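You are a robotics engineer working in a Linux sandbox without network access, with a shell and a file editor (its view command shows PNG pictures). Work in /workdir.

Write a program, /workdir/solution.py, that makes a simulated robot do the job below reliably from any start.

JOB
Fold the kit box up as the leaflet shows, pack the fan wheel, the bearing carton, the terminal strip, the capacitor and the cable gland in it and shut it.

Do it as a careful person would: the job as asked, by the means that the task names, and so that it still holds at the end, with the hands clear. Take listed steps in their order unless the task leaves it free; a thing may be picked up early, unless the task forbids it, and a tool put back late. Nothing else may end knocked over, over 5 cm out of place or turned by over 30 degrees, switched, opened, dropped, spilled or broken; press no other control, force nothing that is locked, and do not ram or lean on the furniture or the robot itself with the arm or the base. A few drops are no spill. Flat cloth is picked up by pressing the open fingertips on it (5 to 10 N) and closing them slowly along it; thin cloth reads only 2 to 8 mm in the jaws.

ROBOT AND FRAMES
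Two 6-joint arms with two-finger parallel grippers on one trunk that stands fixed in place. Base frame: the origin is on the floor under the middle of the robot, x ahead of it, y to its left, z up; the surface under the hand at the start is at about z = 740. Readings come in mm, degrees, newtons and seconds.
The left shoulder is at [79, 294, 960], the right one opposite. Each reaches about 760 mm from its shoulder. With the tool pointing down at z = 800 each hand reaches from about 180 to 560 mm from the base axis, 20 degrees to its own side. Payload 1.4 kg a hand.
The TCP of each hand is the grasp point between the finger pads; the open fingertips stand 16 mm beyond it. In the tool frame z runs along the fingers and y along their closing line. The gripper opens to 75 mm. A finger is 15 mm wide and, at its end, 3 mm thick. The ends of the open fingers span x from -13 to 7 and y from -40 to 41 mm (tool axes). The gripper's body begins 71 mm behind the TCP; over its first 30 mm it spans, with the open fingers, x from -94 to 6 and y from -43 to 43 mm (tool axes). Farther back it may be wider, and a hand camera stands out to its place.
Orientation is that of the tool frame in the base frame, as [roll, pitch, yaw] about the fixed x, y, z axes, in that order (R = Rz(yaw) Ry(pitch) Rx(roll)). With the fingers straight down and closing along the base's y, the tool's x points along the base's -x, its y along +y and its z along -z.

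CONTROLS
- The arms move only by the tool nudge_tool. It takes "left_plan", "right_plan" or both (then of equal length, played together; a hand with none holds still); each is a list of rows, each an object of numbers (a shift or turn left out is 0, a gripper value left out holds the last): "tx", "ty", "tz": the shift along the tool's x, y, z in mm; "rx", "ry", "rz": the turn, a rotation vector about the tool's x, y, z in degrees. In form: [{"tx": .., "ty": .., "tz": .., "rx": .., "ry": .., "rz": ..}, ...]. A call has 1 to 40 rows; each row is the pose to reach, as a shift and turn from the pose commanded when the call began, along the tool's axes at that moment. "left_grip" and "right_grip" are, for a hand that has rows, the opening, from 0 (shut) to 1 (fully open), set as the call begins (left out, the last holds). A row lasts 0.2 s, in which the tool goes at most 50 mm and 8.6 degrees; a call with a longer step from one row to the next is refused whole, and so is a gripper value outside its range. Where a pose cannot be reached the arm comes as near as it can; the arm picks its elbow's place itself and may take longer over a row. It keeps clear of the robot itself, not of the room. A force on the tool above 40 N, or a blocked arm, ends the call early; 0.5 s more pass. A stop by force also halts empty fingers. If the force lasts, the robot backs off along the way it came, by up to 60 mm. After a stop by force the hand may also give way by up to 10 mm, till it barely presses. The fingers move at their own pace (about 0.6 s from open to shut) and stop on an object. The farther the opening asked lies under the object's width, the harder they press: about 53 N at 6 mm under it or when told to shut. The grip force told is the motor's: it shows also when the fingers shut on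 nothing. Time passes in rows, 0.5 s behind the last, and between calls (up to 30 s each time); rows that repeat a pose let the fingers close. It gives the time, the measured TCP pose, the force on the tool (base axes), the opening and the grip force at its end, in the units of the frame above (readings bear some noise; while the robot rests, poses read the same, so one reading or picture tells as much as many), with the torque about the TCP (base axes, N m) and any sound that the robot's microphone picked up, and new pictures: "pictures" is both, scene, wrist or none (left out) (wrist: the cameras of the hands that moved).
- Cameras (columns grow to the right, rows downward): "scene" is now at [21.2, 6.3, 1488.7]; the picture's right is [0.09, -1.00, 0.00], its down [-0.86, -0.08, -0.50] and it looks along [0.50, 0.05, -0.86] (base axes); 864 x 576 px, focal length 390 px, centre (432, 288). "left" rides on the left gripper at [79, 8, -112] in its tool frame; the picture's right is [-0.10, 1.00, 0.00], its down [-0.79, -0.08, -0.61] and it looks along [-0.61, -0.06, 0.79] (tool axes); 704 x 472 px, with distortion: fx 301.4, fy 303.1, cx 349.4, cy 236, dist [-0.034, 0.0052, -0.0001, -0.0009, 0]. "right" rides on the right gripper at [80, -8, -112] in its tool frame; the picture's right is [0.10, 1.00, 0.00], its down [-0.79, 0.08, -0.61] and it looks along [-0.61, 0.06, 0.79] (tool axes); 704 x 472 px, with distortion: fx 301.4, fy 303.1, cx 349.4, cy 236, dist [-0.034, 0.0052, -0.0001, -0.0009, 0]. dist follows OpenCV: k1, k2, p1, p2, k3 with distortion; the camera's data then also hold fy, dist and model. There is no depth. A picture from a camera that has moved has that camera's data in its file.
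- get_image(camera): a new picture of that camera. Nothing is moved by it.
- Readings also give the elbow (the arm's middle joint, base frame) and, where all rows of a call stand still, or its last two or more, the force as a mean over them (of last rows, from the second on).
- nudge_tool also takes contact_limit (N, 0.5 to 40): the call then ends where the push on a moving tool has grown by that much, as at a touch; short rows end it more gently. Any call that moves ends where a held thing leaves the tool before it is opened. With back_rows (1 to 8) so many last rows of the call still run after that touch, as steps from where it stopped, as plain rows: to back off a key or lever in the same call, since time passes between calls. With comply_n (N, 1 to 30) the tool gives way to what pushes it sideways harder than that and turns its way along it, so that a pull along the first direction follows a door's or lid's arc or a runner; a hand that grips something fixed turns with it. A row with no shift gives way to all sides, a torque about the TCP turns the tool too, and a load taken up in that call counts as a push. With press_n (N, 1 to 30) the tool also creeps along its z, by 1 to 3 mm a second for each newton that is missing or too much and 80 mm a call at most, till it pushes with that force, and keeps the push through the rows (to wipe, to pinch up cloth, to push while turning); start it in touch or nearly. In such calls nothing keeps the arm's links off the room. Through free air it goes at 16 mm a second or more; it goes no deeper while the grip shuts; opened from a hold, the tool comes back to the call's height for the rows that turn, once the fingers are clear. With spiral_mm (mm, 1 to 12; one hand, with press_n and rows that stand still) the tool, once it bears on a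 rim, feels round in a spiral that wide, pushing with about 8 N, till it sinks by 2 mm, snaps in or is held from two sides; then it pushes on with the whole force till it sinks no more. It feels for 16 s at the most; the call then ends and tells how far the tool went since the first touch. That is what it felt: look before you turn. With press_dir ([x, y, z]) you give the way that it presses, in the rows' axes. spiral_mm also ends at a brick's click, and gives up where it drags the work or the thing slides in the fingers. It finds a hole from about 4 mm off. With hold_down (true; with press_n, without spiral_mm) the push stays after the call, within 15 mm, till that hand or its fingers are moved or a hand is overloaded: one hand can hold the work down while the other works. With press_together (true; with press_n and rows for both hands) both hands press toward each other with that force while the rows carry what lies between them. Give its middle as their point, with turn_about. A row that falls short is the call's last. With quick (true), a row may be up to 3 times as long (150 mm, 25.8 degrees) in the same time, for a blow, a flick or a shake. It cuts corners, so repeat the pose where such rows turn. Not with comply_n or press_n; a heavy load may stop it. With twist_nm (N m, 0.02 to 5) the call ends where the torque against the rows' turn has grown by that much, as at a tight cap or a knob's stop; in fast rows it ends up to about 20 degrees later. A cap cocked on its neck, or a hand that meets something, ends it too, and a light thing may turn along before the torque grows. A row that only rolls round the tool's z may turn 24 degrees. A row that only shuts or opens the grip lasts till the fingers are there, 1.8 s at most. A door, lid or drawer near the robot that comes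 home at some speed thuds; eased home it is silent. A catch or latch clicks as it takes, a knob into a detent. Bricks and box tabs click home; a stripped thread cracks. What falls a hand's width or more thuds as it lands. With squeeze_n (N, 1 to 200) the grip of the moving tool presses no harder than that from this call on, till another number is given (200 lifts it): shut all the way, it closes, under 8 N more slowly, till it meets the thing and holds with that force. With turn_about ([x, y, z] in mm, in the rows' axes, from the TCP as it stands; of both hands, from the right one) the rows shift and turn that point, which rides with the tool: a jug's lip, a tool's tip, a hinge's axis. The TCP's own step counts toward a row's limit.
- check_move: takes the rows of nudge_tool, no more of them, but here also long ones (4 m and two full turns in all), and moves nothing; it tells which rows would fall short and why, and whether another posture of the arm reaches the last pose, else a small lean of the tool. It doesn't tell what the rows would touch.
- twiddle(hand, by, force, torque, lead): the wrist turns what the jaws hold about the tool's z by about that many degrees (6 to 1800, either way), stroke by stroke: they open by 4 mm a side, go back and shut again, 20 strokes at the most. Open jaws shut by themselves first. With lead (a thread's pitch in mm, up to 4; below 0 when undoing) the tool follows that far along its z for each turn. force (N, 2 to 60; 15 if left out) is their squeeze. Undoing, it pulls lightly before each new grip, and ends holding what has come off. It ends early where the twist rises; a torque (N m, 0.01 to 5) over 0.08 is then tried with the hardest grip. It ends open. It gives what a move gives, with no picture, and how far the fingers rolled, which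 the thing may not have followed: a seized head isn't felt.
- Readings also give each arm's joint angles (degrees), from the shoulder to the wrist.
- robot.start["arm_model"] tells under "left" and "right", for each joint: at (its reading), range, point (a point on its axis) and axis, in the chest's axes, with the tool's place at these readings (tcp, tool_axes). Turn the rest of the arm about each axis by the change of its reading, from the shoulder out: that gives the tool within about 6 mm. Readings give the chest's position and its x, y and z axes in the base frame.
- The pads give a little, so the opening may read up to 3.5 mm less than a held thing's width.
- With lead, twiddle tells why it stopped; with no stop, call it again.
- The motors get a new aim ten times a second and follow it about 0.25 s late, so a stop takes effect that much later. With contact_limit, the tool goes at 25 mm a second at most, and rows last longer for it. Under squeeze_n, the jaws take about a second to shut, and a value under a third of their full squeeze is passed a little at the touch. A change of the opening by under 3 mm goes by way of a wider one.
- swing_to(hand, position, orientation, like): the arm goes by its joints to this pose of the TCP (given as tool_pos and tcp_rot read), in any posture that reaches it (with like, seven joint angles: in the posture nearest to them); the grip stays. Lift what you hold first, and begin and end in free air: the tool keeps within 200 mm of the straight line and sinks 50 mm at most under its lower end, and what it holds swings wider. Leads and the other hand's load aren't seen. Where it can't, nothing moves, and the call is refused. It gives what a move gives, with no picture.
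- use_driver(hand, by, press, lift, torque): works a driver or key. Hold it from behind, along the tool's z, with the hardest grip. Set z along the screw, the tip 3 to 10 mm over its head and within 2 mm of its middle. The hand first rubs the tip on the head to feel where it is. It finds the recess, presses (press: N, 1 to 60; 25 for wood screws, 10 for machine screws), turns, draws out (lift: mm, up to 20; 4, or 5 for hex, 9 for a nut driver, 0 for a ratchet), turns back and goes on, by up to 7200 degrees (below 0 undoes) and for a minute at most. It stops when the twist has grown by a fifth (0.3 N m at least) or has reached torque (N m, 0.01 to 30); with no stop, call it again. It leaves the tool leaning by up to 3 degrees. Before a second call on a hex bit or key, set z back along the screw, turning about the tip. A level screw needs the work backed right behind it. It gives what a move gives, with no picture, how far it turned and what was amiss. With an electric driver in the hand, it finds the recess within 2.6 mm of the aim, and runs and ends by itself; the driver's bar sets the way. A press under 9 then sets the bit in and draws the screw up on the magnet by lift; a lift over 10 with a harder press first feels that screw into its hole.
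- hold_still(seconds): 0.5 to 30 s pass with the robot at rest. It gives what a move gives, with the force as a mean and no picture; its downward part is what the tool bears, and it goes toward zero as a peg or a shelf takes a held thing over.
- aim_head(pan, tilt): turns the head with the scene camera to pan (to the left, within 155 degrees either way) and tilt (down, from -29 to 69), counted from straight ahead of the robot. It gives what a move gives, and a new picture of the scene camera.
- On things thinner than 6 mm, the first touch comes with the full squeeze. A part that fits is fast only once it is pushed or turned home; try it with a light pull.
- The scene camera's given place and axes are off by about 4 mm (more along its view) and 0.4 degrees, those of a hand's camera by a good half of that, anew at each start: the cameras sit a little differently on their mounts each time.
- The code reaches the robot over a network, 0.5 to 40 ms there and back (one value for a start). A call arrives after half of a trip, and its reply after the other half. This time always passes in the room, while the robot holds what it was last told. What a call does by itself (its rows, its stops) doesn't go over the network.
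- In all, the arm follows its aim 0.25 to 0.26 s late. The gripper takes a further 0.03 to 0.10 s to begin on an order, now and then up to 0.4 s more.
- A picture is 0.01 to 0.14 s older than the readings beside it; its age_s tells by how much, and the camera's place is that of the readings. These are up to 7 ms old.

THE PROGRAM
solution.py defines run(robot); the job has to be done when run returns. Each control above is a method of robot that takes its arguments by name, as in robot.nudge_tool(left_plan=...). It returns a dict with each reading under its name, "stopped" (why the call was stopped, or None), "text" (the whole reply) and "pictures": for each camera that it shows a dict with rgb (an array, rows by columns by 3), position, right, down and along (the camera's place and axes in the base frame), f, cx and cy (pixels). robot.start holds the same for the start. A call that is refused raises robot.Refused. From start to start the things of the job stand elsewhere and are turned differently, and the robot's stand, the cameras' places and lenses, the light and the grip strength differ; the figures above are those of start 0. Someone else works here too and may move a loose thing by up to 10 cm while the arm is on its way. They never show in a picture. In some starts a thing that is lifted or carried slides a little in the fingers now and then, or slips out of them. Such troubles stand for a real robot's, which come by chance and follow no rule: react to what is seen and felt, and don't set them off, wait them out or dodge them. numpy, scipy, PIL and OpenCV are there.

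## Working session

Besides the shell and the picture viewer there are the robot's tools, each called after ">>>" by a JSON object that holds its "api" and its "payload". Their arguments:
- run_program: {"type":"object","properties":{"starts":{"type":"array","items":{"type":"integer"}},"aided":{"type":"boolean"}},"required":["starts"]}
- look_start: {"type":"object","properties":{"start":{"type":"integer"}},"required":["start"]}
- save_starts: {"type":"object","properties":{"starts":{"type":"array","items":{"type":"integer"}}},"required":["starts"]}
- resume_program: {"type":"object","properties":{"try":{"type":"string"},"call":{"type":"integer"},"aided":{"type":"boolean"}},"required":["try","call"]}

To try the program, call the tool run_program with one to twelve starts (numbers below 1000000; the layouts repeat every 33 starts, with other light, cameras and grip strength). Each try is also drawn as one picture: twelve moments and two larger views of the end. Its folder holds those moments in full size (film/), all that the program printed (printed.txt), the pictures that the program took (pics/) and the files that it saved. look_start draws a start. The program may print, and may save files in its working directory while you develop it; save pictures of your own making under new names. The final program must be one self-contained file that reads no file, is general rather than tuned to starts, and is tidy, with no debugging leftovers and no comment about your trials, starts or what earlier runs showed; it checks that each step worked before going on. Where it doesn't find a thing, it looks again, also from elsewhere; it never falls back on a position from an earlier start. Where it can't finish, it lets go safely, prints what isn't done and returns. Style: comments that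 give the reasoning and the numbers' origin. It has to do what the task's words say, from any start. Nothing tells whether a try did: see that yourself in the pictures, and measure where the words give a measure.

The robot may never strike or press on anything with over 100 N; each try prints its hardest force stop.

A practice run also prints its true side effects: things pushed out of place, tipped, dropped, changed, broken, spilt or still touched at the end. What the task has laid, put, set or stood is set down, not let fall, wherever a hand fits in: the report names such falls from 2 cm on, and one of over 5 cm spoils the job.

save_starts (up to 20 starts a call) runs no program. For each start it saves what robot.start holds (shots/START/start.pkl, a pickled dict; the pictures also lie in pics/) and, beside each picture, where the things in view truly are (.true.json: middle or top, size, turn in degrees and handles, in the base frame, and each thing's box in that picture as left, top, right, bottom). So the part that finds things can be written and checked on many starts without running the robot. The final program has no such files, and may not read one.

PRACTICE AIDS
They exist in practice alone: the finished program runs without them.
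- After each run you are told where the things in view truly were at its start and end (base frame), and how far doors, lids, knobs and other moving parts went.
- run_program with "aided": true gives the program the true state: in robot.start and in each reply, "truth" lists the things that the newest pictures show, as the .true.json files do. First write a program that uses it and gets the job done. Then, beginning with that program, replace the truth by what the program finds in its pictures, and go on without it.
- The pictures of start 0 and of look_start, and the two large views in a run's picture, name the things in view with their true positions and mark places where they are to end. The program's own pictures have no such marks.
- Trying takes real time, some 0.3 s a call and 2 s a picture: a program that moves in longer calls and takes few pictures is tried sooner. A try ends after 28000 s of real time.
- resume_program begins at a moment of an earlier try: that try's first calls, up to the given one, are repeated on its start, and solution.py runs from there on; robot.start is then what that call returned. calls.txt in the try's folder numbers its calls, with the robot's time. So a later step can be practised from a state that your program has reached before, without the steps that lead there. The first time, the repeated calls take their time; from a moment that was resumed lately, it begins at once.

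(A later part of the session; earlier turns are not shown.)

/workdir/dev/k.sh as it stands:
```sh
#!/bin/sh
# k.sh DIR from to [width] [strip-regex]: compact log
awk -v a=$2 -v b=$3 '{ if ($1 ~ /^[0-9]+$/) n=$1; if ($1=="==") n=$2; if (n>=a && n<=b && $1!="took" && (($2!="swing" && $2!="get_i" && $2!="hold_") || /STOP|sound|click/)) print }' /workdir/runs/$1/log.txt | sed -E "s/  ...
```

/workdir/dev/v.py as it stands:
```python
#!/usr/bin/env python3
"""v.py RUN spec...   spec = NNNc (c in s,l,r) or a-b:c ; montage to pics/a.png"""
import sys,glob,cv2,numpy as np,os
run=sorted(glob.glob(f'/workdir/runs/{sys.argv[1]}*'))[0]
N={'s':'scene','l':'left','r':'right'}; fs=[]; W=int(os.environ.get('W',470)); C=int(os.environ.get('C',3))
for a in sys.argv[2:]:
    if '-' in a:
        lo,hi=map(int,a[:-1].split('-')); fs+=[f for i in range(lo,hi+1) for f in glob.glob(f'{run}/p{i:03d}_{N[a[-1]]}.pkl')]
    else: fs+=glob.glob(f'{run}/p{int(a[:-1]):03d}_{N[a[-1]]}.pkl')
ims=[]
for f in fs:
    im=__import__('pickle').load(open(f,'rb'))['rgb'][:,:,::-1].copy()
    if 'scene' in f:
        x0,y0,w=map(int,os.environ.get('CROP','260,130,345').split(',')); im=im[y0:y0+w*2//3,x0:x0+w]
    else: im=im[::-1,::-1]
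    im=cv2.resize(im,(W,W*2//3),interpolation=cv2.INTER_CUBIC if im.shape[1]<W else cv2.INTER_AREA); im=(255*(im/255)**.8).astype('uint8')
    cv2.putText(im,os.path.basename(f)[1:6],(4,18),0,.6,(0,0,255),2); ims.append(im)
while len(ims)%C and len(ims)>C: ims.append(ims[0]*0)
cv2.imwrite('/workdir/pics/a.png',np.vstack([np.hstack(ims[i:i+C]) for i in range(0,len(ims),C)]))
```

```bash
cd /workdir; for s in 19 8; do n=$(grep "^== .* shut the" runs/087_start$s/log.txt | cut -d' ' -f2); echo "--- $s"; sh dev/k.sh 087_start$s $((n-3)) 999 250 " (wt|iw|fw|[lr]s)=[0-9]*"; done | cut -c1-250 | head -60
```

```text
--- 19
413 carry_box:1532 |r aim[17 38 83] got[16.4 35.8 77.7] F[0 1 0] jaw33.6
414 observe:1665 |r aim[17 38 183] got[16.7 38.3 182.9] F[1 0 0] jaw33.6
  OBS (372,-19,-89) bw=37 l=32 f=59 lw=94 rw=83 ag0.88  ERR x+5 y+3 h+0 rw-4 lw+7
== 416 shut the lid
418 lower_lid:1548 |l aim[-69 0 28] got[-69.6 -0.8 29.7] F[1 1 1] jaw0.2 x=367 y=-22 h=-89 bw=37
420 lower_lid:1550 |r aim[169 0 64] got[169.7 0.2 63.4] F[1 1 -1] jaw59.8 x=367 y=-22 h=-89 l=32 f=61 bw=37 lw=87
421 lower_lid:1551 |l aim[-69 0 28] got[-64.3 -0.2 31.6] F[5 -1 0] jaw0.2 |r aim[59 0 64] got[60.3 -1.4 67.3] F[-6 1 -1] jaw59.9 x=367 y=-23 h=-89 bw=91 l=37 f=61 rw=88
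422 lower_lid:1554 |l aim[-69 0 28] got[-66 0.3 31.1] F[3 -1 -1] jaw0.2 |r aim[44 0 53] got[44.9 0.4 50.5] F[-3 1 -2] jaw59.9 x=368 y=-23 h=-89 bw=91 l=66 f=61 lw=87 rw=88
423 both:1578 |l aim[-101 0 120] got[-103.8 -2 116 ] F[1 0 0] jaw0.2 |r aim[47 0 54] got[47.1 1.9 52.1] F[0 -1 -2] jaw59.9 x=367 y=-21 h=-89 bw=90 l=62 f=61 lw=87 rw=88
424 both:1578 |l aim[-39 0 80] got[-39.2 -0.4 75.5] F[0 -1 -1] jaw50.3 |r aim[47 0 54] got[45 -0.7 54.2] F[0 1 0] jaw59.8 x=367 y=-21 h=-89 f=66 bw=90 l=70 rw=88 lw=87
425 both:1578 |l aim[-26 0 74] got[-18.3 0.3 76.7] rot[0 -2 0] F[7 2 -2] jaw50.7 |r aim[47 0 54] got[43.7 -1.4 55.2] F[-6 -1 3] jaw60.0 x=368 y=-21 h=-89 f=114 l=69 bw=88 rw=88 lw=87
426 both:1578 |l aim[-29 0 57] got[-22.4 1 54.9] F[5 0 -2] jaw51.0 |r aim[47 0 54] got[44 -1.4 54.9] F[-6 1 0] jaw60.0 x=368 y=-20 h=-89 f=112 l=82 bw=88 rw=88 lw=87
427 both:1578 |l aim[-30 0 53] got[-22.2 1 60.1] rot[-1 -4 0] F[9 2 -12] jaw52.1 |r aim[47 0 54] got[45.1 -1.4 54.6] F[-6 0 0] jaw60.0 x=368 y=-20 h=-89 f=108 l=80 bw=86 lw=87 rw=88
428 both:1578 |l aim[-54 0 86] got[-49 0.9 85.5] F[-2 -1 -1] jaw50.6 |r aim[47 0 54] got[46.8 0.1 54.2] F[0 1 0] jaw59.8 x=368 y=-17 h=-89 f=64 bw=88 l=67 rw=88 lw=87
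429 press_home:1599 |l aim[-70 0 43] got[-69.6 -0.6 46.4] F[4 1 -11] jaw50.3 |r aim[47 0 54] got[36 -1.2 61.3] rot[0 3 1] F[-2 -1 0] jaw59.9 x=367 y=-11 h=270 f=27 bw=90 l=86 lw=87 rw=88
431 press_home:1604 |l aim[-71 0 109] got[-69.2 -1.1 107 ] F[-1 -1 0] jaw50.5 |r aim[72 0 79] got[71.2 -2.4 75.3] F[1 0 0] jaw59.6 x=367 y=-11 h=270 f=46 bw=82 l=65 rw=88 lw=87
436 press_home:1597 |l aim[-56 0 86] got[-54.6 -0.2 89.4] F[0 0 -1] jaw50.5 x=367 y=-11 h=270 f=47 l=51
438 press_home:1598 |r aim[70 0 79] got[66 2 93.1] F[-2 0 -4] jaw59.7 x=367 y=-9 h=269 l=64 f=46 bw=59 lw=87 rw=88
439 press_home:1599 |l aim[-72 0 43] got[-79.2 -5.3 25.9] rot[-1 2 0] F[1 -1 0] jaw50.7 |r aim[45 0 54] got[25.7 6.4 83.6] rot[2 7 1] F[-3 1 -4] jaw59.7 x=371 y=27 h=269 l=63 bw=62 f=59
441 press_home:1604 |l aim[-73 0 109] got[-76.1 -0.3 104.7] F[-1 1 1] jaw50.4 |r aim[70 0 79] got[67.1 -2.7 77.9] F[0 -1 0] jaw59.6 x=371 y=27 h=269 l=52 bw=54 f=45 rw=87
--- 8
444 observe:1665 |r aim[15 33 133] got[14.7 30.7 129.6] F[0 0 0] jaw33.6
446 observe:1665 |r aim[-38 -490 224] got[-38.3 -490.5 225.8] F[-1 0 -1] jaw33.6
  OBS (371,-18,-89) bw=36 l=32 f=60 lw=91 rw=82 ag0.92  ERR x+6 y+4 h+0 rw-5 lw+8
== 447 shut the lid
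449 lower_lid:1548 |l aim[-69 0 28] got[-69.4 -1.1 28.7] F[1 1 0] jaw0.0 x=365 y=-22 h=-89 bw=35
451 lower_lid:1550 |r aim[169 0 64] got[169.3 -0.1 64.3] F[0 0 0] jaw59.9 x=365 y=-22 h=-89 l=34 f=62 bw=35 rw=87
452 lower_lid:1551 |l aim[-69 0 28] got[-65.1 0.4 31 ] F[6 0 -1] jaw0.0 |r aim[59 0 64] got[59.7 -1.6 67.7] rot[-1 2 0] F[-8 -1 -1] jaw59.9 x=365 y=-23 h=-89 bw=91 l=39 f=62
453 lower_lid:1554 |l aim[-69 0 28] got[-66.6 0.4 30.3] F[4 1 0] jaw0.0 |r aim[44 0 53] got[44.7 -0.1 51 ] F[-3 1 -3] jaw60.1 x=365 y=-23 h=-89 bw=91 l=65 f=62
454 both:1578 |l aim[-101 0 120] got[-102.5 -1.6 116.7] F[1 0 1] jaw0.0 |r aim[47 0 54] got[46.8 0.7 51.8] F[0 -1 -2] jaw60.1 x=365 y=-22 h=-89 bw=90 l=62 f=62 rw=87 lw=86
455 both:1578 |l aim[-39 0 80] got[-39.2 -0.6 76.2] F[0 -1 -1] jaw50.2 |r aim[47 0 54] got[44.8 -1.2 53.5] F[0 0 0] jaw59.9 x=365 y=-22 h=-89 f=65 bw=90 l=70
456 both:1578 |l aim[-26 0 74] got[-19.2 0.8 77.8] rot[0 -2 0] F[4 -1 -2] jaw50.4 |r aim[47 0 54] got[43.5 -1.3 54.6] F[-6 1 3] jaw60.2 x=365 y=-21 h=-90 f=110 l=70 bw=87 rw=87
457 both:1578 |l aim[-29 0 57] got[-23 1 54.7] F[6 0 -3] jaw50.4 |r aim[47 0 54] got[43.7 -1.3 54.4] F[-5 0 1] jaw60.3 x=365 y=-21 h=-90 f=112 l=82 bw=87
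458 both:1578 |l aim[-31 0 53] got[-24 0 58.2] rot[-1 -3 -1] F[7 1 -12] jaw51.9 |r aim[47 0 54] got[44.1 -1.1 54.4] F[-6 1 1] jaw60.5 x=366 y=-20 h=-90 f=106 l=82 bw=86
459 both:1578 |l aim[-54 0 86] got[-49.7 -0.2 85.6] F[-1 0 0] jaw50.0 |r aim[47 0 54] got[46.7 -0.6 53.3] F[1 1 0] jaw59.9 x=364 y=-14 h=269 f=64 bw=86 l=69
460 press_home:1599 |l aim[-70 0 43] got[-69.8 -1.7 45.9] F[3 0 -9] jaw49.8 |r aim[47 0 54] got[34.9 -1.3 60.7] rot[0 3 1] F[-3 1 0] jaw60.0 x=364 y=-12 h=269 f=28 bw=90 l=86
462 press_home:1604 |l aim[-71 0 109] got[-69.8 -1.5 107.5] F[1 0 0] jaw50.1 |r aim[72 0 79] got[71.6 -1.7 76 ] F[0 -1 1] jaw60.0 x=364 y=-11 h=269 f=46 bw=83 l=65
467 press_home:1597 |l aim[-56 0 86] got[-55.6 -0 88.5] F[0 0 -1] jaw50.1 x=364 y=-11 h=269 f=47 l=51
469 press_home:1598 |r aim[70 0 79] got[64.2 1.7 93.6] rot[1 2 0] F[-2 0 -4] jaw59.7 x=363 y=-7 h=269 l=65 f=47 bw=58 rw=87 lw=84
470 press_home:1599 |l aim[-72 0 43] got[-81.6 -6.8 26.8] rot[-1 2 0] F[1 0 -1] jaw50.2 |r aim[45 0 54] got[26.6 6.1 82.6] rot[1 7 1] F[-2 1 -3] jaw59.7 x=367 y=29 h=269 l=64 bw=61 f=58
472 press_home:1604 |l aim[-73 0 109] got[-75.9 -0.1 105.1] F[0 0 0] jaw50.0 |r aim[70 0 79] got[67.5 -1.7 79.2] F[0 0 1] jaw59.8 x=367 y=27 h=269 l=52 bw=53 f=45 rw=87
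```

```bash
cd /workdir; n=$(grep "^== .* shut the" runs/087_start19/log.txt | cut -d' ' -f2); CROP=290,130,340 W=400 C=4 python dev/v.py 087_start19 $n-999s
```

```text
(no output)
```

View /workdir/pics/a.png

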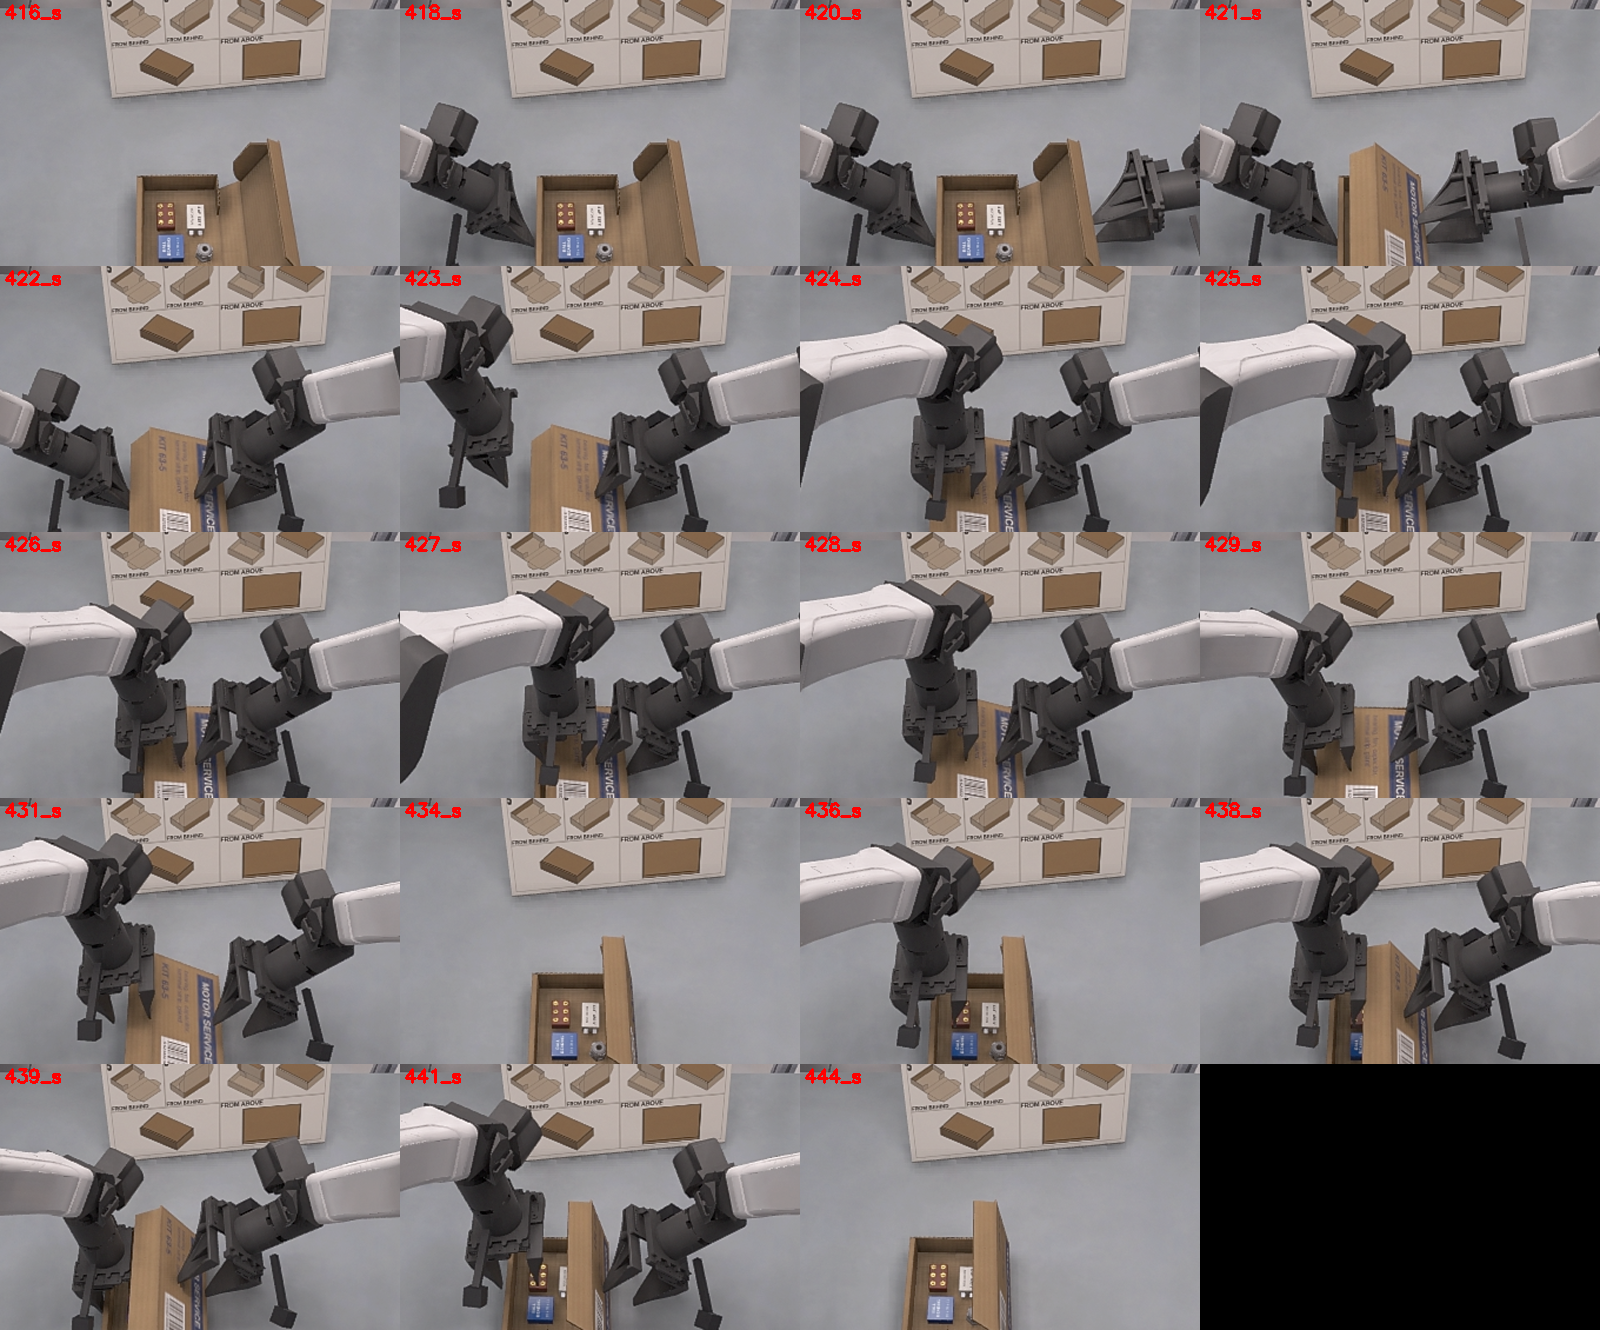

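```bash
cd /workdir; for s in 3 6 13 16 17 20; do n=$(grep "^== .* shut the" runs/087_start$s/log.txt | cut -d' ' -f2); echo "--- $s"; grep -E "OBS" runs/087_start$s/log.txt | tail -2 | sed 's/.*ag/ag/' | head -1; sh dev/k.sh 087_start$s $((n+5)) $((n+13)) 250 " (wt|iw|fw|[lr]s|x|h|[lr]w)=-?[0-9]*" | sed -E 's/ (both|lower_lid|press_home):[0-9]*//; s/jaw[0-9.]*//g' ; done | cut -c1-190 | head -80
```

```text
--- 3
ag0.91  ERR x-7 y+0 h-1
404 |l aim[-69 0 28] got[-63.8 -0.5 31.9] F[7 0 1]  |r aim[59 0 64] got[60 -1.3 66.5] rot[-1 2 0] F[-8 0 0]  y=-22 bw=91 l=36 f=60
405 |l aim[-69 0 28] got[-65.7 -0.3 31 ] F[2 1 0]  |r aim[44 0 53] got[44.6 -0.4 50.9] F[-3 2 -3]  y=-21 bw=91 l=65 f=60
406 |l aim[-101 0 120] got[-102.6 0.3 119.1] F[0 -1 0]  |r aim[47 0 54] got[47.1 0.3 51.6] F[0 0 -2]  y=-20 bw=90 l=62 f=60
407 |l aim[-40 0 80] got[-38.8 -0.9 75.8] F[0 -1 -2]  |r aim[47 0 54] got[45.8 -0.7 53.3] F[0 0 1]  y=-20 f=64 bw=90 l=70
408 |l aim[-27 0 74] got[-20 0.2 78.7] rot[0 -2 0] F[7 1 -3]  |r aim[47 0 54] got[43.6 -0.9 54.7] F[-7 -1 2]  y=-19 f=107 l=70 bw=88
409 |l aim[-29 0 57] got[-23.8 0 55.2] F[5 -2 -2]  |r aim[47 0 54] got[43.9 -0.8 54.4] F[-7 -1 1]  y=-19 l=82 bw=88
410 |l aim[-31 0 53] got[-25.2 0.1 54.7] rot[-1 -3 -1] F[8 2 -11]  |r aim[47 0 54] got[44.3 -0.6 54.1] F[-7 0 1]  y=-19 l=85 bw=86
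411 |l aim[-54 0 86] got[-55.3 -0.5 83.8] F[0 0 0]  |r aim[47 0 54] got[46.7 -0.1 53.6] F[1 0 0]  y=-18 bw=86 l=84 f=92
412 |l aim[-70 0 43] got[-72.5 -1.9 37 ] F[4 0 -7]  |r aim[47 0 54] got[43.8 -0.4 56.1] F[-5 0 2]  y=-18 bw=87 l=95
--- 6
ag0.89  ERR x+6 y+1 h-1
480 |l aim[-69 0 28] got[-63.7 -0.6 31 ] F[6 1 -3]  |r aim[59 0 64] got[60.2 -0.9 65.8] F[-9 0 0]  y=-24 bw=91 l=38 f=61
481 |l aim[-69 0 28] got[-66 -0.6 30.3] F[2 1 -2]  |r aim[44 0 53] got[45.2 -0 49.8] F[-4 0 -2]  y=-24 bw=91 f=61 l=67
482 |l aim[-101 0 120] got[-101.2 -0.8 117.9] F[1 0 0]  |r aim[47 0 54] got[48.9 0.1 51.4] F[1 0 -1]  y=-23 bw=90 l=63 f=61
483 |l aim[-39 0 80] got[-38.9 -0.3 76 ] F[-1 -2 -2]  |r aim[47 0 54] got[46.1 -0.5 53.9] F[-2 2 -2]  y=-23 f=65 bw=90 l=70
484 |l aim[-26 0 74] got[-20.1 1 76.3] rot[0 -2 0] F[8 1 -2]  |r aim[47 0 54] got[44.1 -0 55.5] F[-7 0 0]  y=-22 f=107 l=69 bw=90
485 |l aim[-28 0 57] got[-22.6 0.8 54.3] F[6 -2 -4]  |r aim[47 0 54] got[44.3 -0.2 55.2] F[-8 0 0]  y=-22 f=110 l=81 bw=89
486 |l aim[-30 0 53] got[-24.2 0.4 56.9] rot[-1 -3 0] F[9 1 -11]  |r aim[47 0 54] got[44.5 -0.1 55.1] F[-8 0 1]  y=-22 f=104 l=80 bw=89
487 |l aim[-54 0 86] got[-54.2 -0.1 84 ] F[-1 0 1]  |r aim[47 0 54] got[47.1 0.3 54.3] F[1 0 0]  y=-20 f=92 bw=86 l=80
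488 |l aim[-70 0 43] got[-71.7 -2.2 35.5] F[3 1 -6]  |r aim[47 0 54] got[43.6 -0 56.1] F[-3 0 1]  y=-20 f=85 bw=88 l=95
--- 13
ag0.82  ERR x+4 y-2 h-0
448 |l aim[-69 0 28] got[-64.4 -1.4 31.3] F[7 1 -1]  |r aim[59 0 64] got[60.8 -1.6 66.8] F[-8 0 -1]  y=-21 bw=91 l=35 f=56
449 |l aim[-69 0 28] got[-66.2 -0.8 30.5] F[3 -1 0]  |r aim[44 0 53] got[45.8 -0.5 50.4] F[-3 0 -2]  y=-20 bw=91 l=67 f=56
450 |l aim[-100 0 120] got[-103.5 -1.9 118.2] F[1 1 0]  |r aim[48 0 54] got[48.1 0.6 52.7] F[0 0 -3]  y=-18 bw=90 l=61 f=56
451 |l aim[-38 0 80] got[-38.6 0.3 76.5] F[1 1 -1]  |r aim[48 0 54] got[46.4 0.1 55.3] F[1 -1 1]  y=-18 f=61 bw=90 l=71
452 |l aim[-25 0 74] got[-22.2 0.8 75.7] F[5 -3 -3]  |r aim[48 0 54] got[44.7 -1 55.7] F[-8 0 -2]  y=-18 f=101 bw=88 l=73
453 |l aim[-28 0 57] got[-25.8 0.6 53.9] F[7 1 -1]  |r aim[48 0 54] got[44.9 -1 55.7] F[-8 0 -2]  y=-18 f=101 l=84 bw=88
454 |l aim[-29 0 53] got[-26.6 0.6 43.6] F[5 2 -6]  |r aim[48 0 54] got[44.9 -0.9 55.8] F[-6 -1 0]  y=-18 l=95 bw=88 f=83
455 |l aim[-53 0 86] got[-53.3 -0.2 82.9] F[-1 -2 0]  |r aim[48 0 54] got[47.2 -0.5 54.2] F[0 0 0]  y=-14 bw=87 l=95 f=83
456 |l aim[-69 0 43] got[-70.6 -3.4 36.2] F[3 1 -6]  |r aim[48 0 54] got[42.1 -1.6 57.6] rot[0 2 0] F[-6 -1 -1]  y=-14 f=82 bw=87 l=96
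--- 16
ag0.89  ERR x+1 y+7 h-0
432 |l aim[-69 0 28] got[-64.5 -1.4 31.5] F[6 1 -1]  |r aim[59 0 64] got[59.6 -0.4 65.9] F[-7 1 -1]  y=-27 bw=91 l=38 f=57
433 |l aim[-69 0 28] got[-67 -0.6 31.1] F[3 0 0]  |r aim[44 0 53] got[44.2 -0.3 50.7] F[-2 1 -2]  y=-27 bw=91 l=66 f=57
434 |l aim[-102 0 120] got[-103.3 -1.2 117.8] F[0 1 0]  |r aim[46 0 54] got[46.4 1.2 51.6] F[1 0 -2]  y=-26 bw=90 l=63 f=57
435 |l aim[-40 0 80] got[-40.3 -0.6 75.8] F[-1 -2 -1]  |r aim[46 0 54] got[45.1 0.5 53.8] F[0 0 0]  y=-25 f=62 bw=90 l=71
436 |l aim[-27 0 74] got[-19.6 -0 77.9] rot[0 -2 0] F[6 2 -2]  |r aim[46 0 54] got[43.1 0.4 55 ] F[-5 1 2]  y=-24 f=110 l=69 bw=88
437 |l aim[-29 0 57] got[-24 0.1 55.9] F[5 -1 -3]  |r aim[46 0 54] got[43.2 0.4 55 ] F[-7 1 0]  y=-24 f=110 l=81 bw=88
438 |l aim[-31 0 53] got[-25.2 0.1 57.1] rot[-1 -3 -1] F[8 0 -13]  |r aim[46 0 54] got[43.6 0.5 54.8] F[-8 -1 0]  y=-24 f=104 l=82 bw=87
439 |l aim[-55 0 86] got[-55 -0.8 82.8] F[-2 -1 1]  |r aim[46 0 54] got[46.3 0.5 53.6] F[1 0 0]  y=-18 f=92 bw=86 l=78
440 |l aim[-71 0 43] got[-74.9 -2.9 35.5] F[1 0 -6]  |r aim[46 0 54] got[38.9 -1.1 58.8] rot[0 2 1] F[-4 0 0]  y=-18 f=84 bw=87 l=96
--- 17
ag0.89  ERR x-7 y+5 h-0
435 |l aim[-69 0 28] got[-64.8 -1.1 31.2] F[6 2 -2]  |r aim[59 0 64] got[60.4 -2.5 67.3] F[-8 0 0]  y=-25 bw=91 l=38 f=60
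436 |l aim[-69 0 28] got[-67.1 -0.2 30.4] F[3 0 -2]  |r aim[44 0 53] got[44.5 -0.6 49.9] F[-2 2 -2]  y=-24 bw=90 l=66 f=60
437 |l aim[-101 0 120] got[-103.1 -1.6 118.6] F[0 1 0]  |r aim[47 0 54] got[47 0.7 51.3] F[0 0 -2]  y=-24 bw=90 l=63 f=60
438 |l aim[-40 0 80] got[-38.8 -1.3 76.3] F[1 0 -2]  |r aim[47 0 54] got[46 0 52.9] F[-1 0 0]  y=-24 f=63 bw=90 l=70
439 |l aim[-27 0 74] got[-21.7 -0.4 77.1] F[7 3 -3]  |r aim[47 0 54] got[43.8 -1.1 53.8] F[-6 1 2]  y=-23 f=103 bw=89 l=70
440 |l aim[-29 0 57] got[-25.4 0 54.1] F[4 -2 -2]  |r aim[47 0 54] got[44 -1.1 53.7] F[-7 0 1]  y=-23 f=104 l=83 bw=88
441 |l aim[-31 0 53] got[-27.6 -0.2 41.5] F[5 2 -6]  |r aim[47 0 54] got[43.7 -1.1 53.8] F[-5 1 0]  y=-23 l=95 bw=88 f=85
442 |l aim[-55 0 86] got[-55.4 -0.8 82.2] F[-1 -2 0]  |r aim[47 0 54] got[44.9 -0.8 54.4] F[0 1 0]  y=-18 bw=88 l=95 f=85
443 |l aim[-70 0 43] got[-73.6 -5.1 35.1] F[2 0 -8]  |r aim[47 0 54] got[39.8 -1.8 57.4] rot[0 2 0] F[-4 -1 2]  y=-18 f=84 bw=88 l=95
--- 20
ag0.89  ERR x-7 y+2 h-0
461 |l aim[-69 0 28] got[-64 -0.7 32.2] F[8 -1 -1]  |r aim[59 0 64] got[61.6 -0.1 67 ] rot[-1 2 0] F[-10 1 0]  y=-24 bw=91 l=36 f=58
462 |l aim[-69 0 28] got[-66.8 -0.3 31.8] F[3 0 -2]  |r aim[44 0 53] got[45.1 0.9 51.8] F[-2 0 -2]  y=-22 bw=91 l=65 f=58
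463 |l aim[-101 0 120] got[-102.8 -0.2 117.6] F[0 2 0]  |r aim[47 0 54] got[47.5 1.7 51.9] F[0 0 -2]  y=-21 bw=90 l=62 f=58
464 |l aim[-39 0 80] got[-39.3 -0.6 77.4] F[-1 -1 -1]  |r aim[47 0 54] got[46.1 -0.2 54 ] F[1 0 0]  y=-21 f=63 bw=90 l=70
465 |l aim[-26 0 74] got[-20 2 78] rot[0 -2 0] F[7 3 -2]  |r aim[47 0 54] got[44.1 -0.2 55.1] F[-7 1 -1]  y=-19 f=109 l=70 bw=87
466 |l aim[-28 0 57] got[-23.8 2.3 54.5] F[6 -3 -2]  |r aim[47 0 54] got[44.1 -0.1 55 ] F[-7 0 0]  y=-19 f=110 l=84 bw=87
467 |l aim[-30 0 53] got[-24.6 1.6 57.7] rot[-1 -3 0] F[8 1 -11]  |r aim[47 0 54] got[44.6 0 54.8] F[-8 -1 1]  y=-19 f=104 l=83 bw=86
468 |l aim[-54 0 86] got[-52.8 -0.5 83.2] F[-1 -1 0]  |r aim[47 0 54] got[47.1 0.5 53.8] F[0 0 0]  y=-18 f=92 bw=86 l=80
469 |l aim[-70 0 43] got[-71.1 -1.8 37.3] F[2 0 -6]  |r aim[47 0 54] got[42.8 -0.8 56.6] F[-6 1 2]  y=-18 f=85 bw=87 l=95
```

```bash
cd /workdir; for s in 14 18; do n=$(grep "^== .* shut the" runs/087_start$s/log.txt | cut -d' ' -f2); echo "--- $s";  sh dev/k.sh 087_start$s $((n-1)) $((n+32)) 250 " (wt|iw|fw|[lr]s|h)=-?[0-9]*" | sed -E 's/ (both|lower_lid|press_home):[0-9]*//; s/jaw[0-9.]*//g' ; done | cut -c1-190 | head -70
```

```text
--- 14
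  OBS (373,-19,-89) bw=37 l=31 f=57 lw=94 rw=83 ag0.92  ERR x-3 y+0 h+0 lw+6
== 456 shut the lid
458 |l aim[-69 0 28] got[-70.2 -0.9 29.3] F[0 2 0]  x=376 y=-19 bw=38
460 |r aim[169 0 64] got[170.7 -0.1 64 ] F[0 0 -1]  x=376 y=-19 l=32 f=59 bw=38 lw=88
461 |l aim[-69 0 28] got[-63.8 -0.7 31.7] F[7 0 1]  |r aim[59 0 64] got[59.8 -1.5 67.5] rot[0 2 0] F[-7 -1 0]  x=375 y=-21 bw=91 l=37 f=59 lw=88
462 |l aim[-69 0 28] got[-65.3 -0.7 31 ] F[3 1 -1]  |r aim[44 0 53] got[44 -0.4 50.5] F[-3 1 -3]  x=375 y=-21 bw=91 l=66 f=59 lw=88
463 |l aim[-102 0 120] got[-101.7 -0.4 118.1] F[1 1 0]  |r aim[46 0 54] got[45.9 0.8 52.8] F[1 -1 -2]  x=375 y=-18 bw=90 l=62 f=59 lw=88 rw=87
464 |l aim[-40 0 80] got[-39.5 -1.7 75.7] F[0 -1 0]  |r aim[46 0 54] got[43.9 -1.8 54.2] F[-1 1 0]  x=375 y=-18 f=65 bw=90 l=70 rw=87
465 |l aim[-27 0 74] got[-19.1 -1.3 76.9] rot[0 -2 0] F[7 3 -2]  |r aim[46 0 54] got[42.4 -2 55.2] F[-6 -1 2]  x=376 y=-17 f=111 l=69 bw=88 rw=87
466 |l aim[-29 0 57] got[-21.7 -1 56.8] F[6 -1 -3]  |r aim[46 0 54] got[42.8 -1.9 55 ] F[-8 1 0]  x=376 y=-17 f=113 l=81 bw=87 rw=87
467 |l aim[-31 0 53] got[-21.4 -0.9 62.7] rot[-1 -4 -1] F[10 3 -13]  |r aim[46 0 54] got[43.5 -1.7 54.8] F[-7 0 2]  x=376 y=-17 f=109 l=79 bw=86 rw=87
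468 |l aim[-55 0 86] got[-50.4 1.2 85.4] F[-1 -2 0]  |r aim[46 0 54] got[46.1 -0.9 54.6] F[0 1 0]  x=376 y=-13 f=64 bw=89 l=67 rw=87
469 |l aim[-71 0 43] got[-68.9 -0.3 47.8] F[4 1 -10]  |r aim[46 0 54] got[36.3 -1.8 60.3] rot[0 3 1] F[-3 0 1]  x=376 y=-10 f=26 bw=89 l=87 rw=88
471 |l aim[-72 0 109] got[-69 -1.3 107.2] F[0 -1 0]  |r aim[71 0 79] got[71.1 -2.9 74.6] F[0 0 0]  x=376 y=-10 f=45 bw=82 l=65 rw=87
476 |l aim[-56 0 86] got[-53.6 0.6 87.8] F[0 -1 -1]  x=376 y=-10 f=46 l=51
478 |r aim[70 0 79] got[55.8 3.6 117.4] rot[1 6 1] F[-3 1 -9]  x=376 y=-5 l=72 f=49 bw=47 lw=87 rw=87
479 |l aim[-72 0 43] got[-72.9 -3.7 50.4] F[3 2 -14]  |r aim[45 0 54] got[18.7 11.6 115.1] rot[2 13 2] F[-9 0 -9]  x=384 y=23 l=72 f=55 bw=48 lw=86 rw=85
481 |l aim[-73 0 109] got[-74 -1.3 106.6] F[0 1 0]  |r aim[70 0 79] got[48.2 13.3 112.1] rot[2 8 0] F[1 -2 -7]  x=384 y=23 l=83 f=55 bw=30 lw=87 rw=85
  OBS (380,24,-90) bw=24 l=45 f=54 lw=96 rw=82 ag0.94  ERR x-4 y+1 h+0 l-4 rw-4
487 carry_box:1525 |r aim[-63 0 90] got[-63 -4.4 86.1] F[2 -1 0]  x=384 y=23
488 carry_box:1525 |r aim[-63 0 24] got[-65.1 -1.7 28.1] F[0 -1 0]  x=384 y=23 bw=21
--- 18
433 observe:1665 |r aim[-53 -488 224] got[-51.7 -487.5 226.7] F[0 -1 -1] 
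  OBS (374,-22,-88) bw=36 l=23 f=74 lw=92 rw=83 ag0.88  ERR x-3 y-1 h-0 f+19 lw+6
== 434 shut the lid
436 |l aim[-69 0 28] got[-69 -1.7 30.2] F[0 -1 0]  x=377 y=-21 bw=35
438 |r aim[169 0 64] got[169.9 -0.4 64.7] F[0 1 -1]  x=377 y=-21 l=25 f=54 bw=35 rw=86
439 |l aim[-69 0 28] got[-63.8 -0.1 31.8] F[7 0 1]  |r aim[59 0 64] got[59.8 1.3 67.1] F[-7 0 1]  x=377 y=-23 bw=91 l=36
440 |l aim[-69 0 28] got[-65.4 -0 31.2] F[3 -1 -1]  |r aim[44 0 53] got[44.1 1 52 ] F[-4 2 -3]  x=377 y=-22 l=63 bw=91 f=54
441 |l aim[-102 0 120] got[-104.2 -1.7 118.9] F[-1 0 -1]  |r aim[46 0 54] got[46.9 1.7 52.9] F[0 0 -3]  x=377 y=-22 l=60 bw=90 f=54 rw=87
442 |l aim[-40 0 80] got[-39 1 75.1] F[0 -1 -1]  |r aim[46 0 54] got[45.5 0.5 53.5] F[-1 0 -1]  x=377 y=-21 f=64 bw=90 l=70
443 |l aim[-27 0 74] got[-17.5 -0.5 78.3] rot[0 -2 0] F[7 2 -2]  |r aim[46 0 54] got[43.2 0.2 54.2] F[-7 1 1]  x=378 y=-20 f=112 l=67 bw=89
444 |l aim[-30 0 57] got[-20.6 -0 56.4] rot[0 -2 0] F[5 -2 -4]  |r aim[46 0 54] got[43.5 0.3 54.4] F[-7 1 1]  x=378 y=-20 f=114 l=80 bw=88
445 |l aim[-31 0 53] got[-19.7 0.6 62 ] rot[-1 -5 0] F[9 3 -14]  |r aim[46 0 54] got[44.7 0.7 54.3] F[-7 0 1]  x=378 y=-20 f=111 l=78 bw=86
446 |l aim[-55 0 86] got[-49.9 0.9 86.2] F[0 -1 0]  |r aim[46 0 54] got[46.8 1.4 53.5] F[0 0 0]  x=377 y=-14 f=64 bw=89 l=65
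447 |l aim[-71 0 43] got[-70.9 -0.1 47.3] F[4 1 -12]  |r aim[46 0 54] got[28.8 0 65.3] rot[0 4 1] F[-1 -1 0]  x=376 y=-3 f=33 bw=89 l=86
449 |l aim[-72 0 109] got[-71.4 -1.1 106.9] F[0 0 0]  |r aim[71 0 79] got[70.8 -1.9 75.3] F[0 0 1]  x=376 y=-3 f=51 bw=83 l=65
454 |l aim[-56 0 86] got[-56.2 -0.2 87.3] F[0 -1 0]  x=376 y=-3 f=52 l=51
456 |r aim[70 0 79] got[53.7 3.7 116.5] rot[1 7 1] F[-3 1 -10]  x=377 y=3 l=72 f=56 bw=47 lw=86
457 |l aim[-72 0 43] got[-78 -4.9 25.9] rot[-1 2 0] F[2 0 -1]  |r aim[45 0 54] got[15.7 11.3 114 ] rot[2 13 2] F[-6 1 -11]  x=384 y=34 l=72 f=59 bw=48
459 |l aim[-73 0 109] got[-76.3 -0.8 104.5] F[0 0 0]  |r aim[70 0 79] got[48.3 11.4 110.3] rot[2 8 1] F[1 -2 -6]  x=384 y=34 l=86 f=59 bw=25 lw=85 rw=85
  OBS (384,21,-88) bw=34 l=37 f=53 lw=102 rw=77 ag0.50  ERR x-2 y-13 h-0 f-6 rw-8 l-11
465 carry_box:1525 |r aim[-63 0 90] got[-64 -2.8 87.6] F[2 -2 -1]  x=386 y=34 bw=18
466 carry_box:1525 |r aim[-63 0 24] got[-64 -0.6 27.1] F[-1 2 0]  x=386 y=34 bw=18
```

```bash
cd /workdir; n=$(grep "^== .* pack the terminal" runs/087_start14/log.txt | cut -d' ' -f2); sh dev/k.sh 087_start14 $n $((n+62)) 200 | grep -v let_go | sed 's/OBS.*ag/OBS/' | head -40; echo; sh dev/k.sh 087_start10 292 300 300; echo; sh dev/k.sh 087_start22 127 150 300; echo; grep "out of reach" runs/087_start6/log.txt | cut -c1-300; grep -B3 "out of reach" runs/087_start6/log.txt | grep OBS
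```

```text
  OBS0.89  ERR x-5 y+0 h-1
== 371 pack the terminal strip
373 check
374 take:1856 |l aim[391 332 790] got[392 332.2 792.7] F[-1 0 0] jaw57.5
375 take:1858 |l aim[391 332 745] got[392.5 332.4 747.8] F[0 1 0] jaw57.5
376 take:1859 |l aim[391 332 745] got[391.5 331.6 745.9] F[1 0 -3] jaw29.1
  OBS0.89  ERR x-5 y+0 h-1
383 check
384 take:1856 |l aim[396 333 790] got[397.1 333.3 792 ] F[0 -1 -1] jaw57.5
385 take:1858 |l aim[396 333 745] got[395.3 334 748.1] F[1 1 -1] jaw57.5
386 take:1859 |l aim[396 333 745] got[395.1 333.1 746.7] F[0 1 -1] jaw29.4
  OBS0.89  ERR x-5 y+0 h-1
393 check
394 take:1856 |l aim[400 332 790] got[401.8 332.5 792.7] F[0 0 0] jaw57.2
395 take:1858 |l aim[400 332 745] got[400.8 332.3 745.8] F[0 -1 0] jaw57.2
396 take:1859 |l aim[400 332 745] got[399 331.5 744.4] F[-1 0 0] jaw29.4
  OBS0.89  ERR x-5 y+0 h-1
403 check
404 take:1856 |l aim[404 330 790] got[405 331.3 792.7] F[0 0 0] jaw57.5
405 take:1858 |l aim[404 330 745] got[405.6 331.3 746.3] F[1 1 0] jaw57.5
406 take:1859 |l aim[404 330 745] got[404.8 330.3 745.8] F[-2 0 -2] jaw29.3
  OBS0.89  ERR x-5 y+0 h-1
413 check
414 take:1856 |l aim[408 331 790] got[410.3 330 791.8] F[0 0 -1] jaw57.1
415 take:1858 |l aim[408 331 745] got[409.9 330.8 746.9] F[0 0 0] jaw57.1
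416 take:1859 |l aim[408 331 745] got[409.6 329.7 746.4] F[-1 -1 -1] jaw29.0
417 set_down:1868 |l aim[328 61 805] got[329 61.6 804.2] F[0 -1 0] jaw29.0
418 set_down:1869 |l aim[328 61 758] got[329 60.5 759.8] F[0 0 0] jaw29.0
419 set_down:1870 |l aim[328 61 747] got[328.4 61.6 749.5] F[2 0 -3] jaw29.0
420 set_down:1875 |l aim[328 62 750] got[328.1 61.5 749.9] F[1 0 0] jaw38.3
421 set_down:1876 |l aim[328 62 890] got[328.1 60.9 886 ] F[0 -1 0] jaw38.3
  OBS0.89  ERR x-5 y+0 h-1
== 423 pack the capacitor
425 check
426 take:1856 |l aim[449 259 790] got[450.8 258.5 791.8] F[-2 0 1] jaw56.3
427 take:1858 |l aim[449 259 745] got[450.6 258.8 747.1] F[0 0 0] jaw56.3
428 take:1859 |l aim[449 259 745] got[450.5 258.7 744.7] F[-2 0 -1] jaw27.2
429 set_down:1868 |l aim[378 55 805] got[378 56.1 803.3] F[2 -1 0] jaw27.2
430 set_down:1869 |l aim[378 55 758] got[378.8 54.6 759.3] F[-1 0 0] jaw27.2
431 set_down:1870 |l aim[378 55 747] got[376.6 54.8 747.4] F[1 -1 -2] jaw27.2

  OBS (334,11,1) fw=90 wt=80 iw=99 bw=33 l=41 ag0.86  ERR x+2 y-9 h+0 rw-12
== 292 fold in the left wing
294 hold_down:1193 |r aim[-33 -64 12] got[-31.8 -62.4 14.9] F[0 1 0] jaw0.0
295 hold_down:1194 |r aim[-33 -64 3] got[-43 -70.3 -1 ] rot[-1 2 0] F[-1 -1 -24] jaw0.0 right hand out of reach, : row 10 (row 10: the arm would meet the robot's body; short by 6.0 mm and 1.0 degrees)
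297 let_go:1709 |r aim[-43 -70 -1] got[-31.7 -61.9 7.5] rot[2 -2 0] F[0 1 -2] jaw13.8
298 let_go:1716 |r aim[-42 -91 94] got[-40.9 -90.9 92.5] F[0 -1 0] jaw13.9
  OBS (325,8,2) fw=90 wt=80 iw=99 bw=34 l=39 lw=-3 ag0.87  ERR x+1 y-9 h-0 rw-12

  OBS (306,-60,-1)-13-14-8-11 ag0.90  ERR x-11 y+3 h+1
== 127 fold in the left ears
129 slide_box:1220 |l aim[-33 15 12] got[-32.6 12.2 15.1] F[-1 0 0] jaw0.0
131 slide_box:1220 |r aim[140 -20 12] got[138.8 -16.8 14.6] F[1 0 -1] jaw0.0
132 slide_box:1221 |l aim[-33 15 3] got[-36.4 17.2 2.9] F[1 1 -11] jaw0.0 |r aim[140 -20 3] got[133.2 -18.7 1.8] F[0 -1 -10] jaw0.0
133 slide_box:1222 |l aim[-2 7 3] got[-44 9.2 3.8] rot[-2 1 -1] F[1 -1 -7] jaw0.0 |r aim[143 -93 3] got[121.1 -39.1 0.6] rot[1 3 0] F[-1 -5 -11] jaw0.0 left hand out of reach, : row 7 (row 7: the arm would meet the other arm; short by 22.0 mm and 4.0 degrees)
135 let_go:1709 |l aim[-44 9 4] got[-37.9 7.9 5 ] rot[0 -2 0] F[0 -3 -6] jaw13.6
137 let_go:1709 |r aim[121 -40 1] got[127.1 -36.6 6.6] F[0 0 0] jaw14.1
138 let_go:1716 |l aim[-51 21 102] got[-52 22.8 25 ] F[0 0 0] jaw13.7 left hand out of reach, : row 4 (row 4: the arm would meet the other arm; short by 21.0 mm and 0.0 degrees)
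139 let_go:1716 |r aim[111 -45 99] got[109.8 -48.5 96.6] F[0 0 0] jaw14.1
140 let_go:1721 |l aim[-52 23 105] got[-53 23.6 93.3] F[0 -1 1] jaw13.7 left hand out of reach, : row 4 (row 4: the arm would meet the other arm; short by 9.0 mm and 0.0 degrees)
  OBS (298,-69,-5)-13-14-8-10 ag0.89  ERR x-10 y+3 h+0
145 slide_box:1220 |l aim[-35 15 12] got[-35.7 12.5 12 ] F[0 1 0] jaw0.0
147 slide_box:1220 |r aim[140 -20 12] got[139.2 -15.4 15.1] F[0 0 -1] jaw0.0
148 slide_box:1221 |l aim[-35 15 3] got[-37.9 16.8 2.9] F[1 -1 -11] jaw0.0 |r aim[140 -20 3] got[132.6 -18.8 1.4] rot[0 2 0] F[1 -2 -10] jaw0.0
149 slide_box:1222 |l aim[3 17 3] got[-35.4 16.8 3.3] F[2 1 -12] jaw0.0 |r aim[156 -75 3] got[131.7 -26.1 0.2] rot[1 2 1] F[0 -7 -11] jaw0.0 left hand out of reach, : row 6 (row 6: the arm would meet the other arm; short by 7.0 mm and 1.0 degrees)

109 nudge slide_box:1222 |l aim[-91 -173 3] got[-100.2 -168.2 2.8] rot[0 2 0] F[2 -3 -9] jaw0.0 |r aim[80 9 3] got[71.8 9.4 2.6] rot[0 2 1] F[-4 2 -6] jaw0.0 left hand out of reach, approached as far as the arm can: row 28 (row 28: the arm would meet the robot's body; short by 6.0 mm and 0.0 degrees
```

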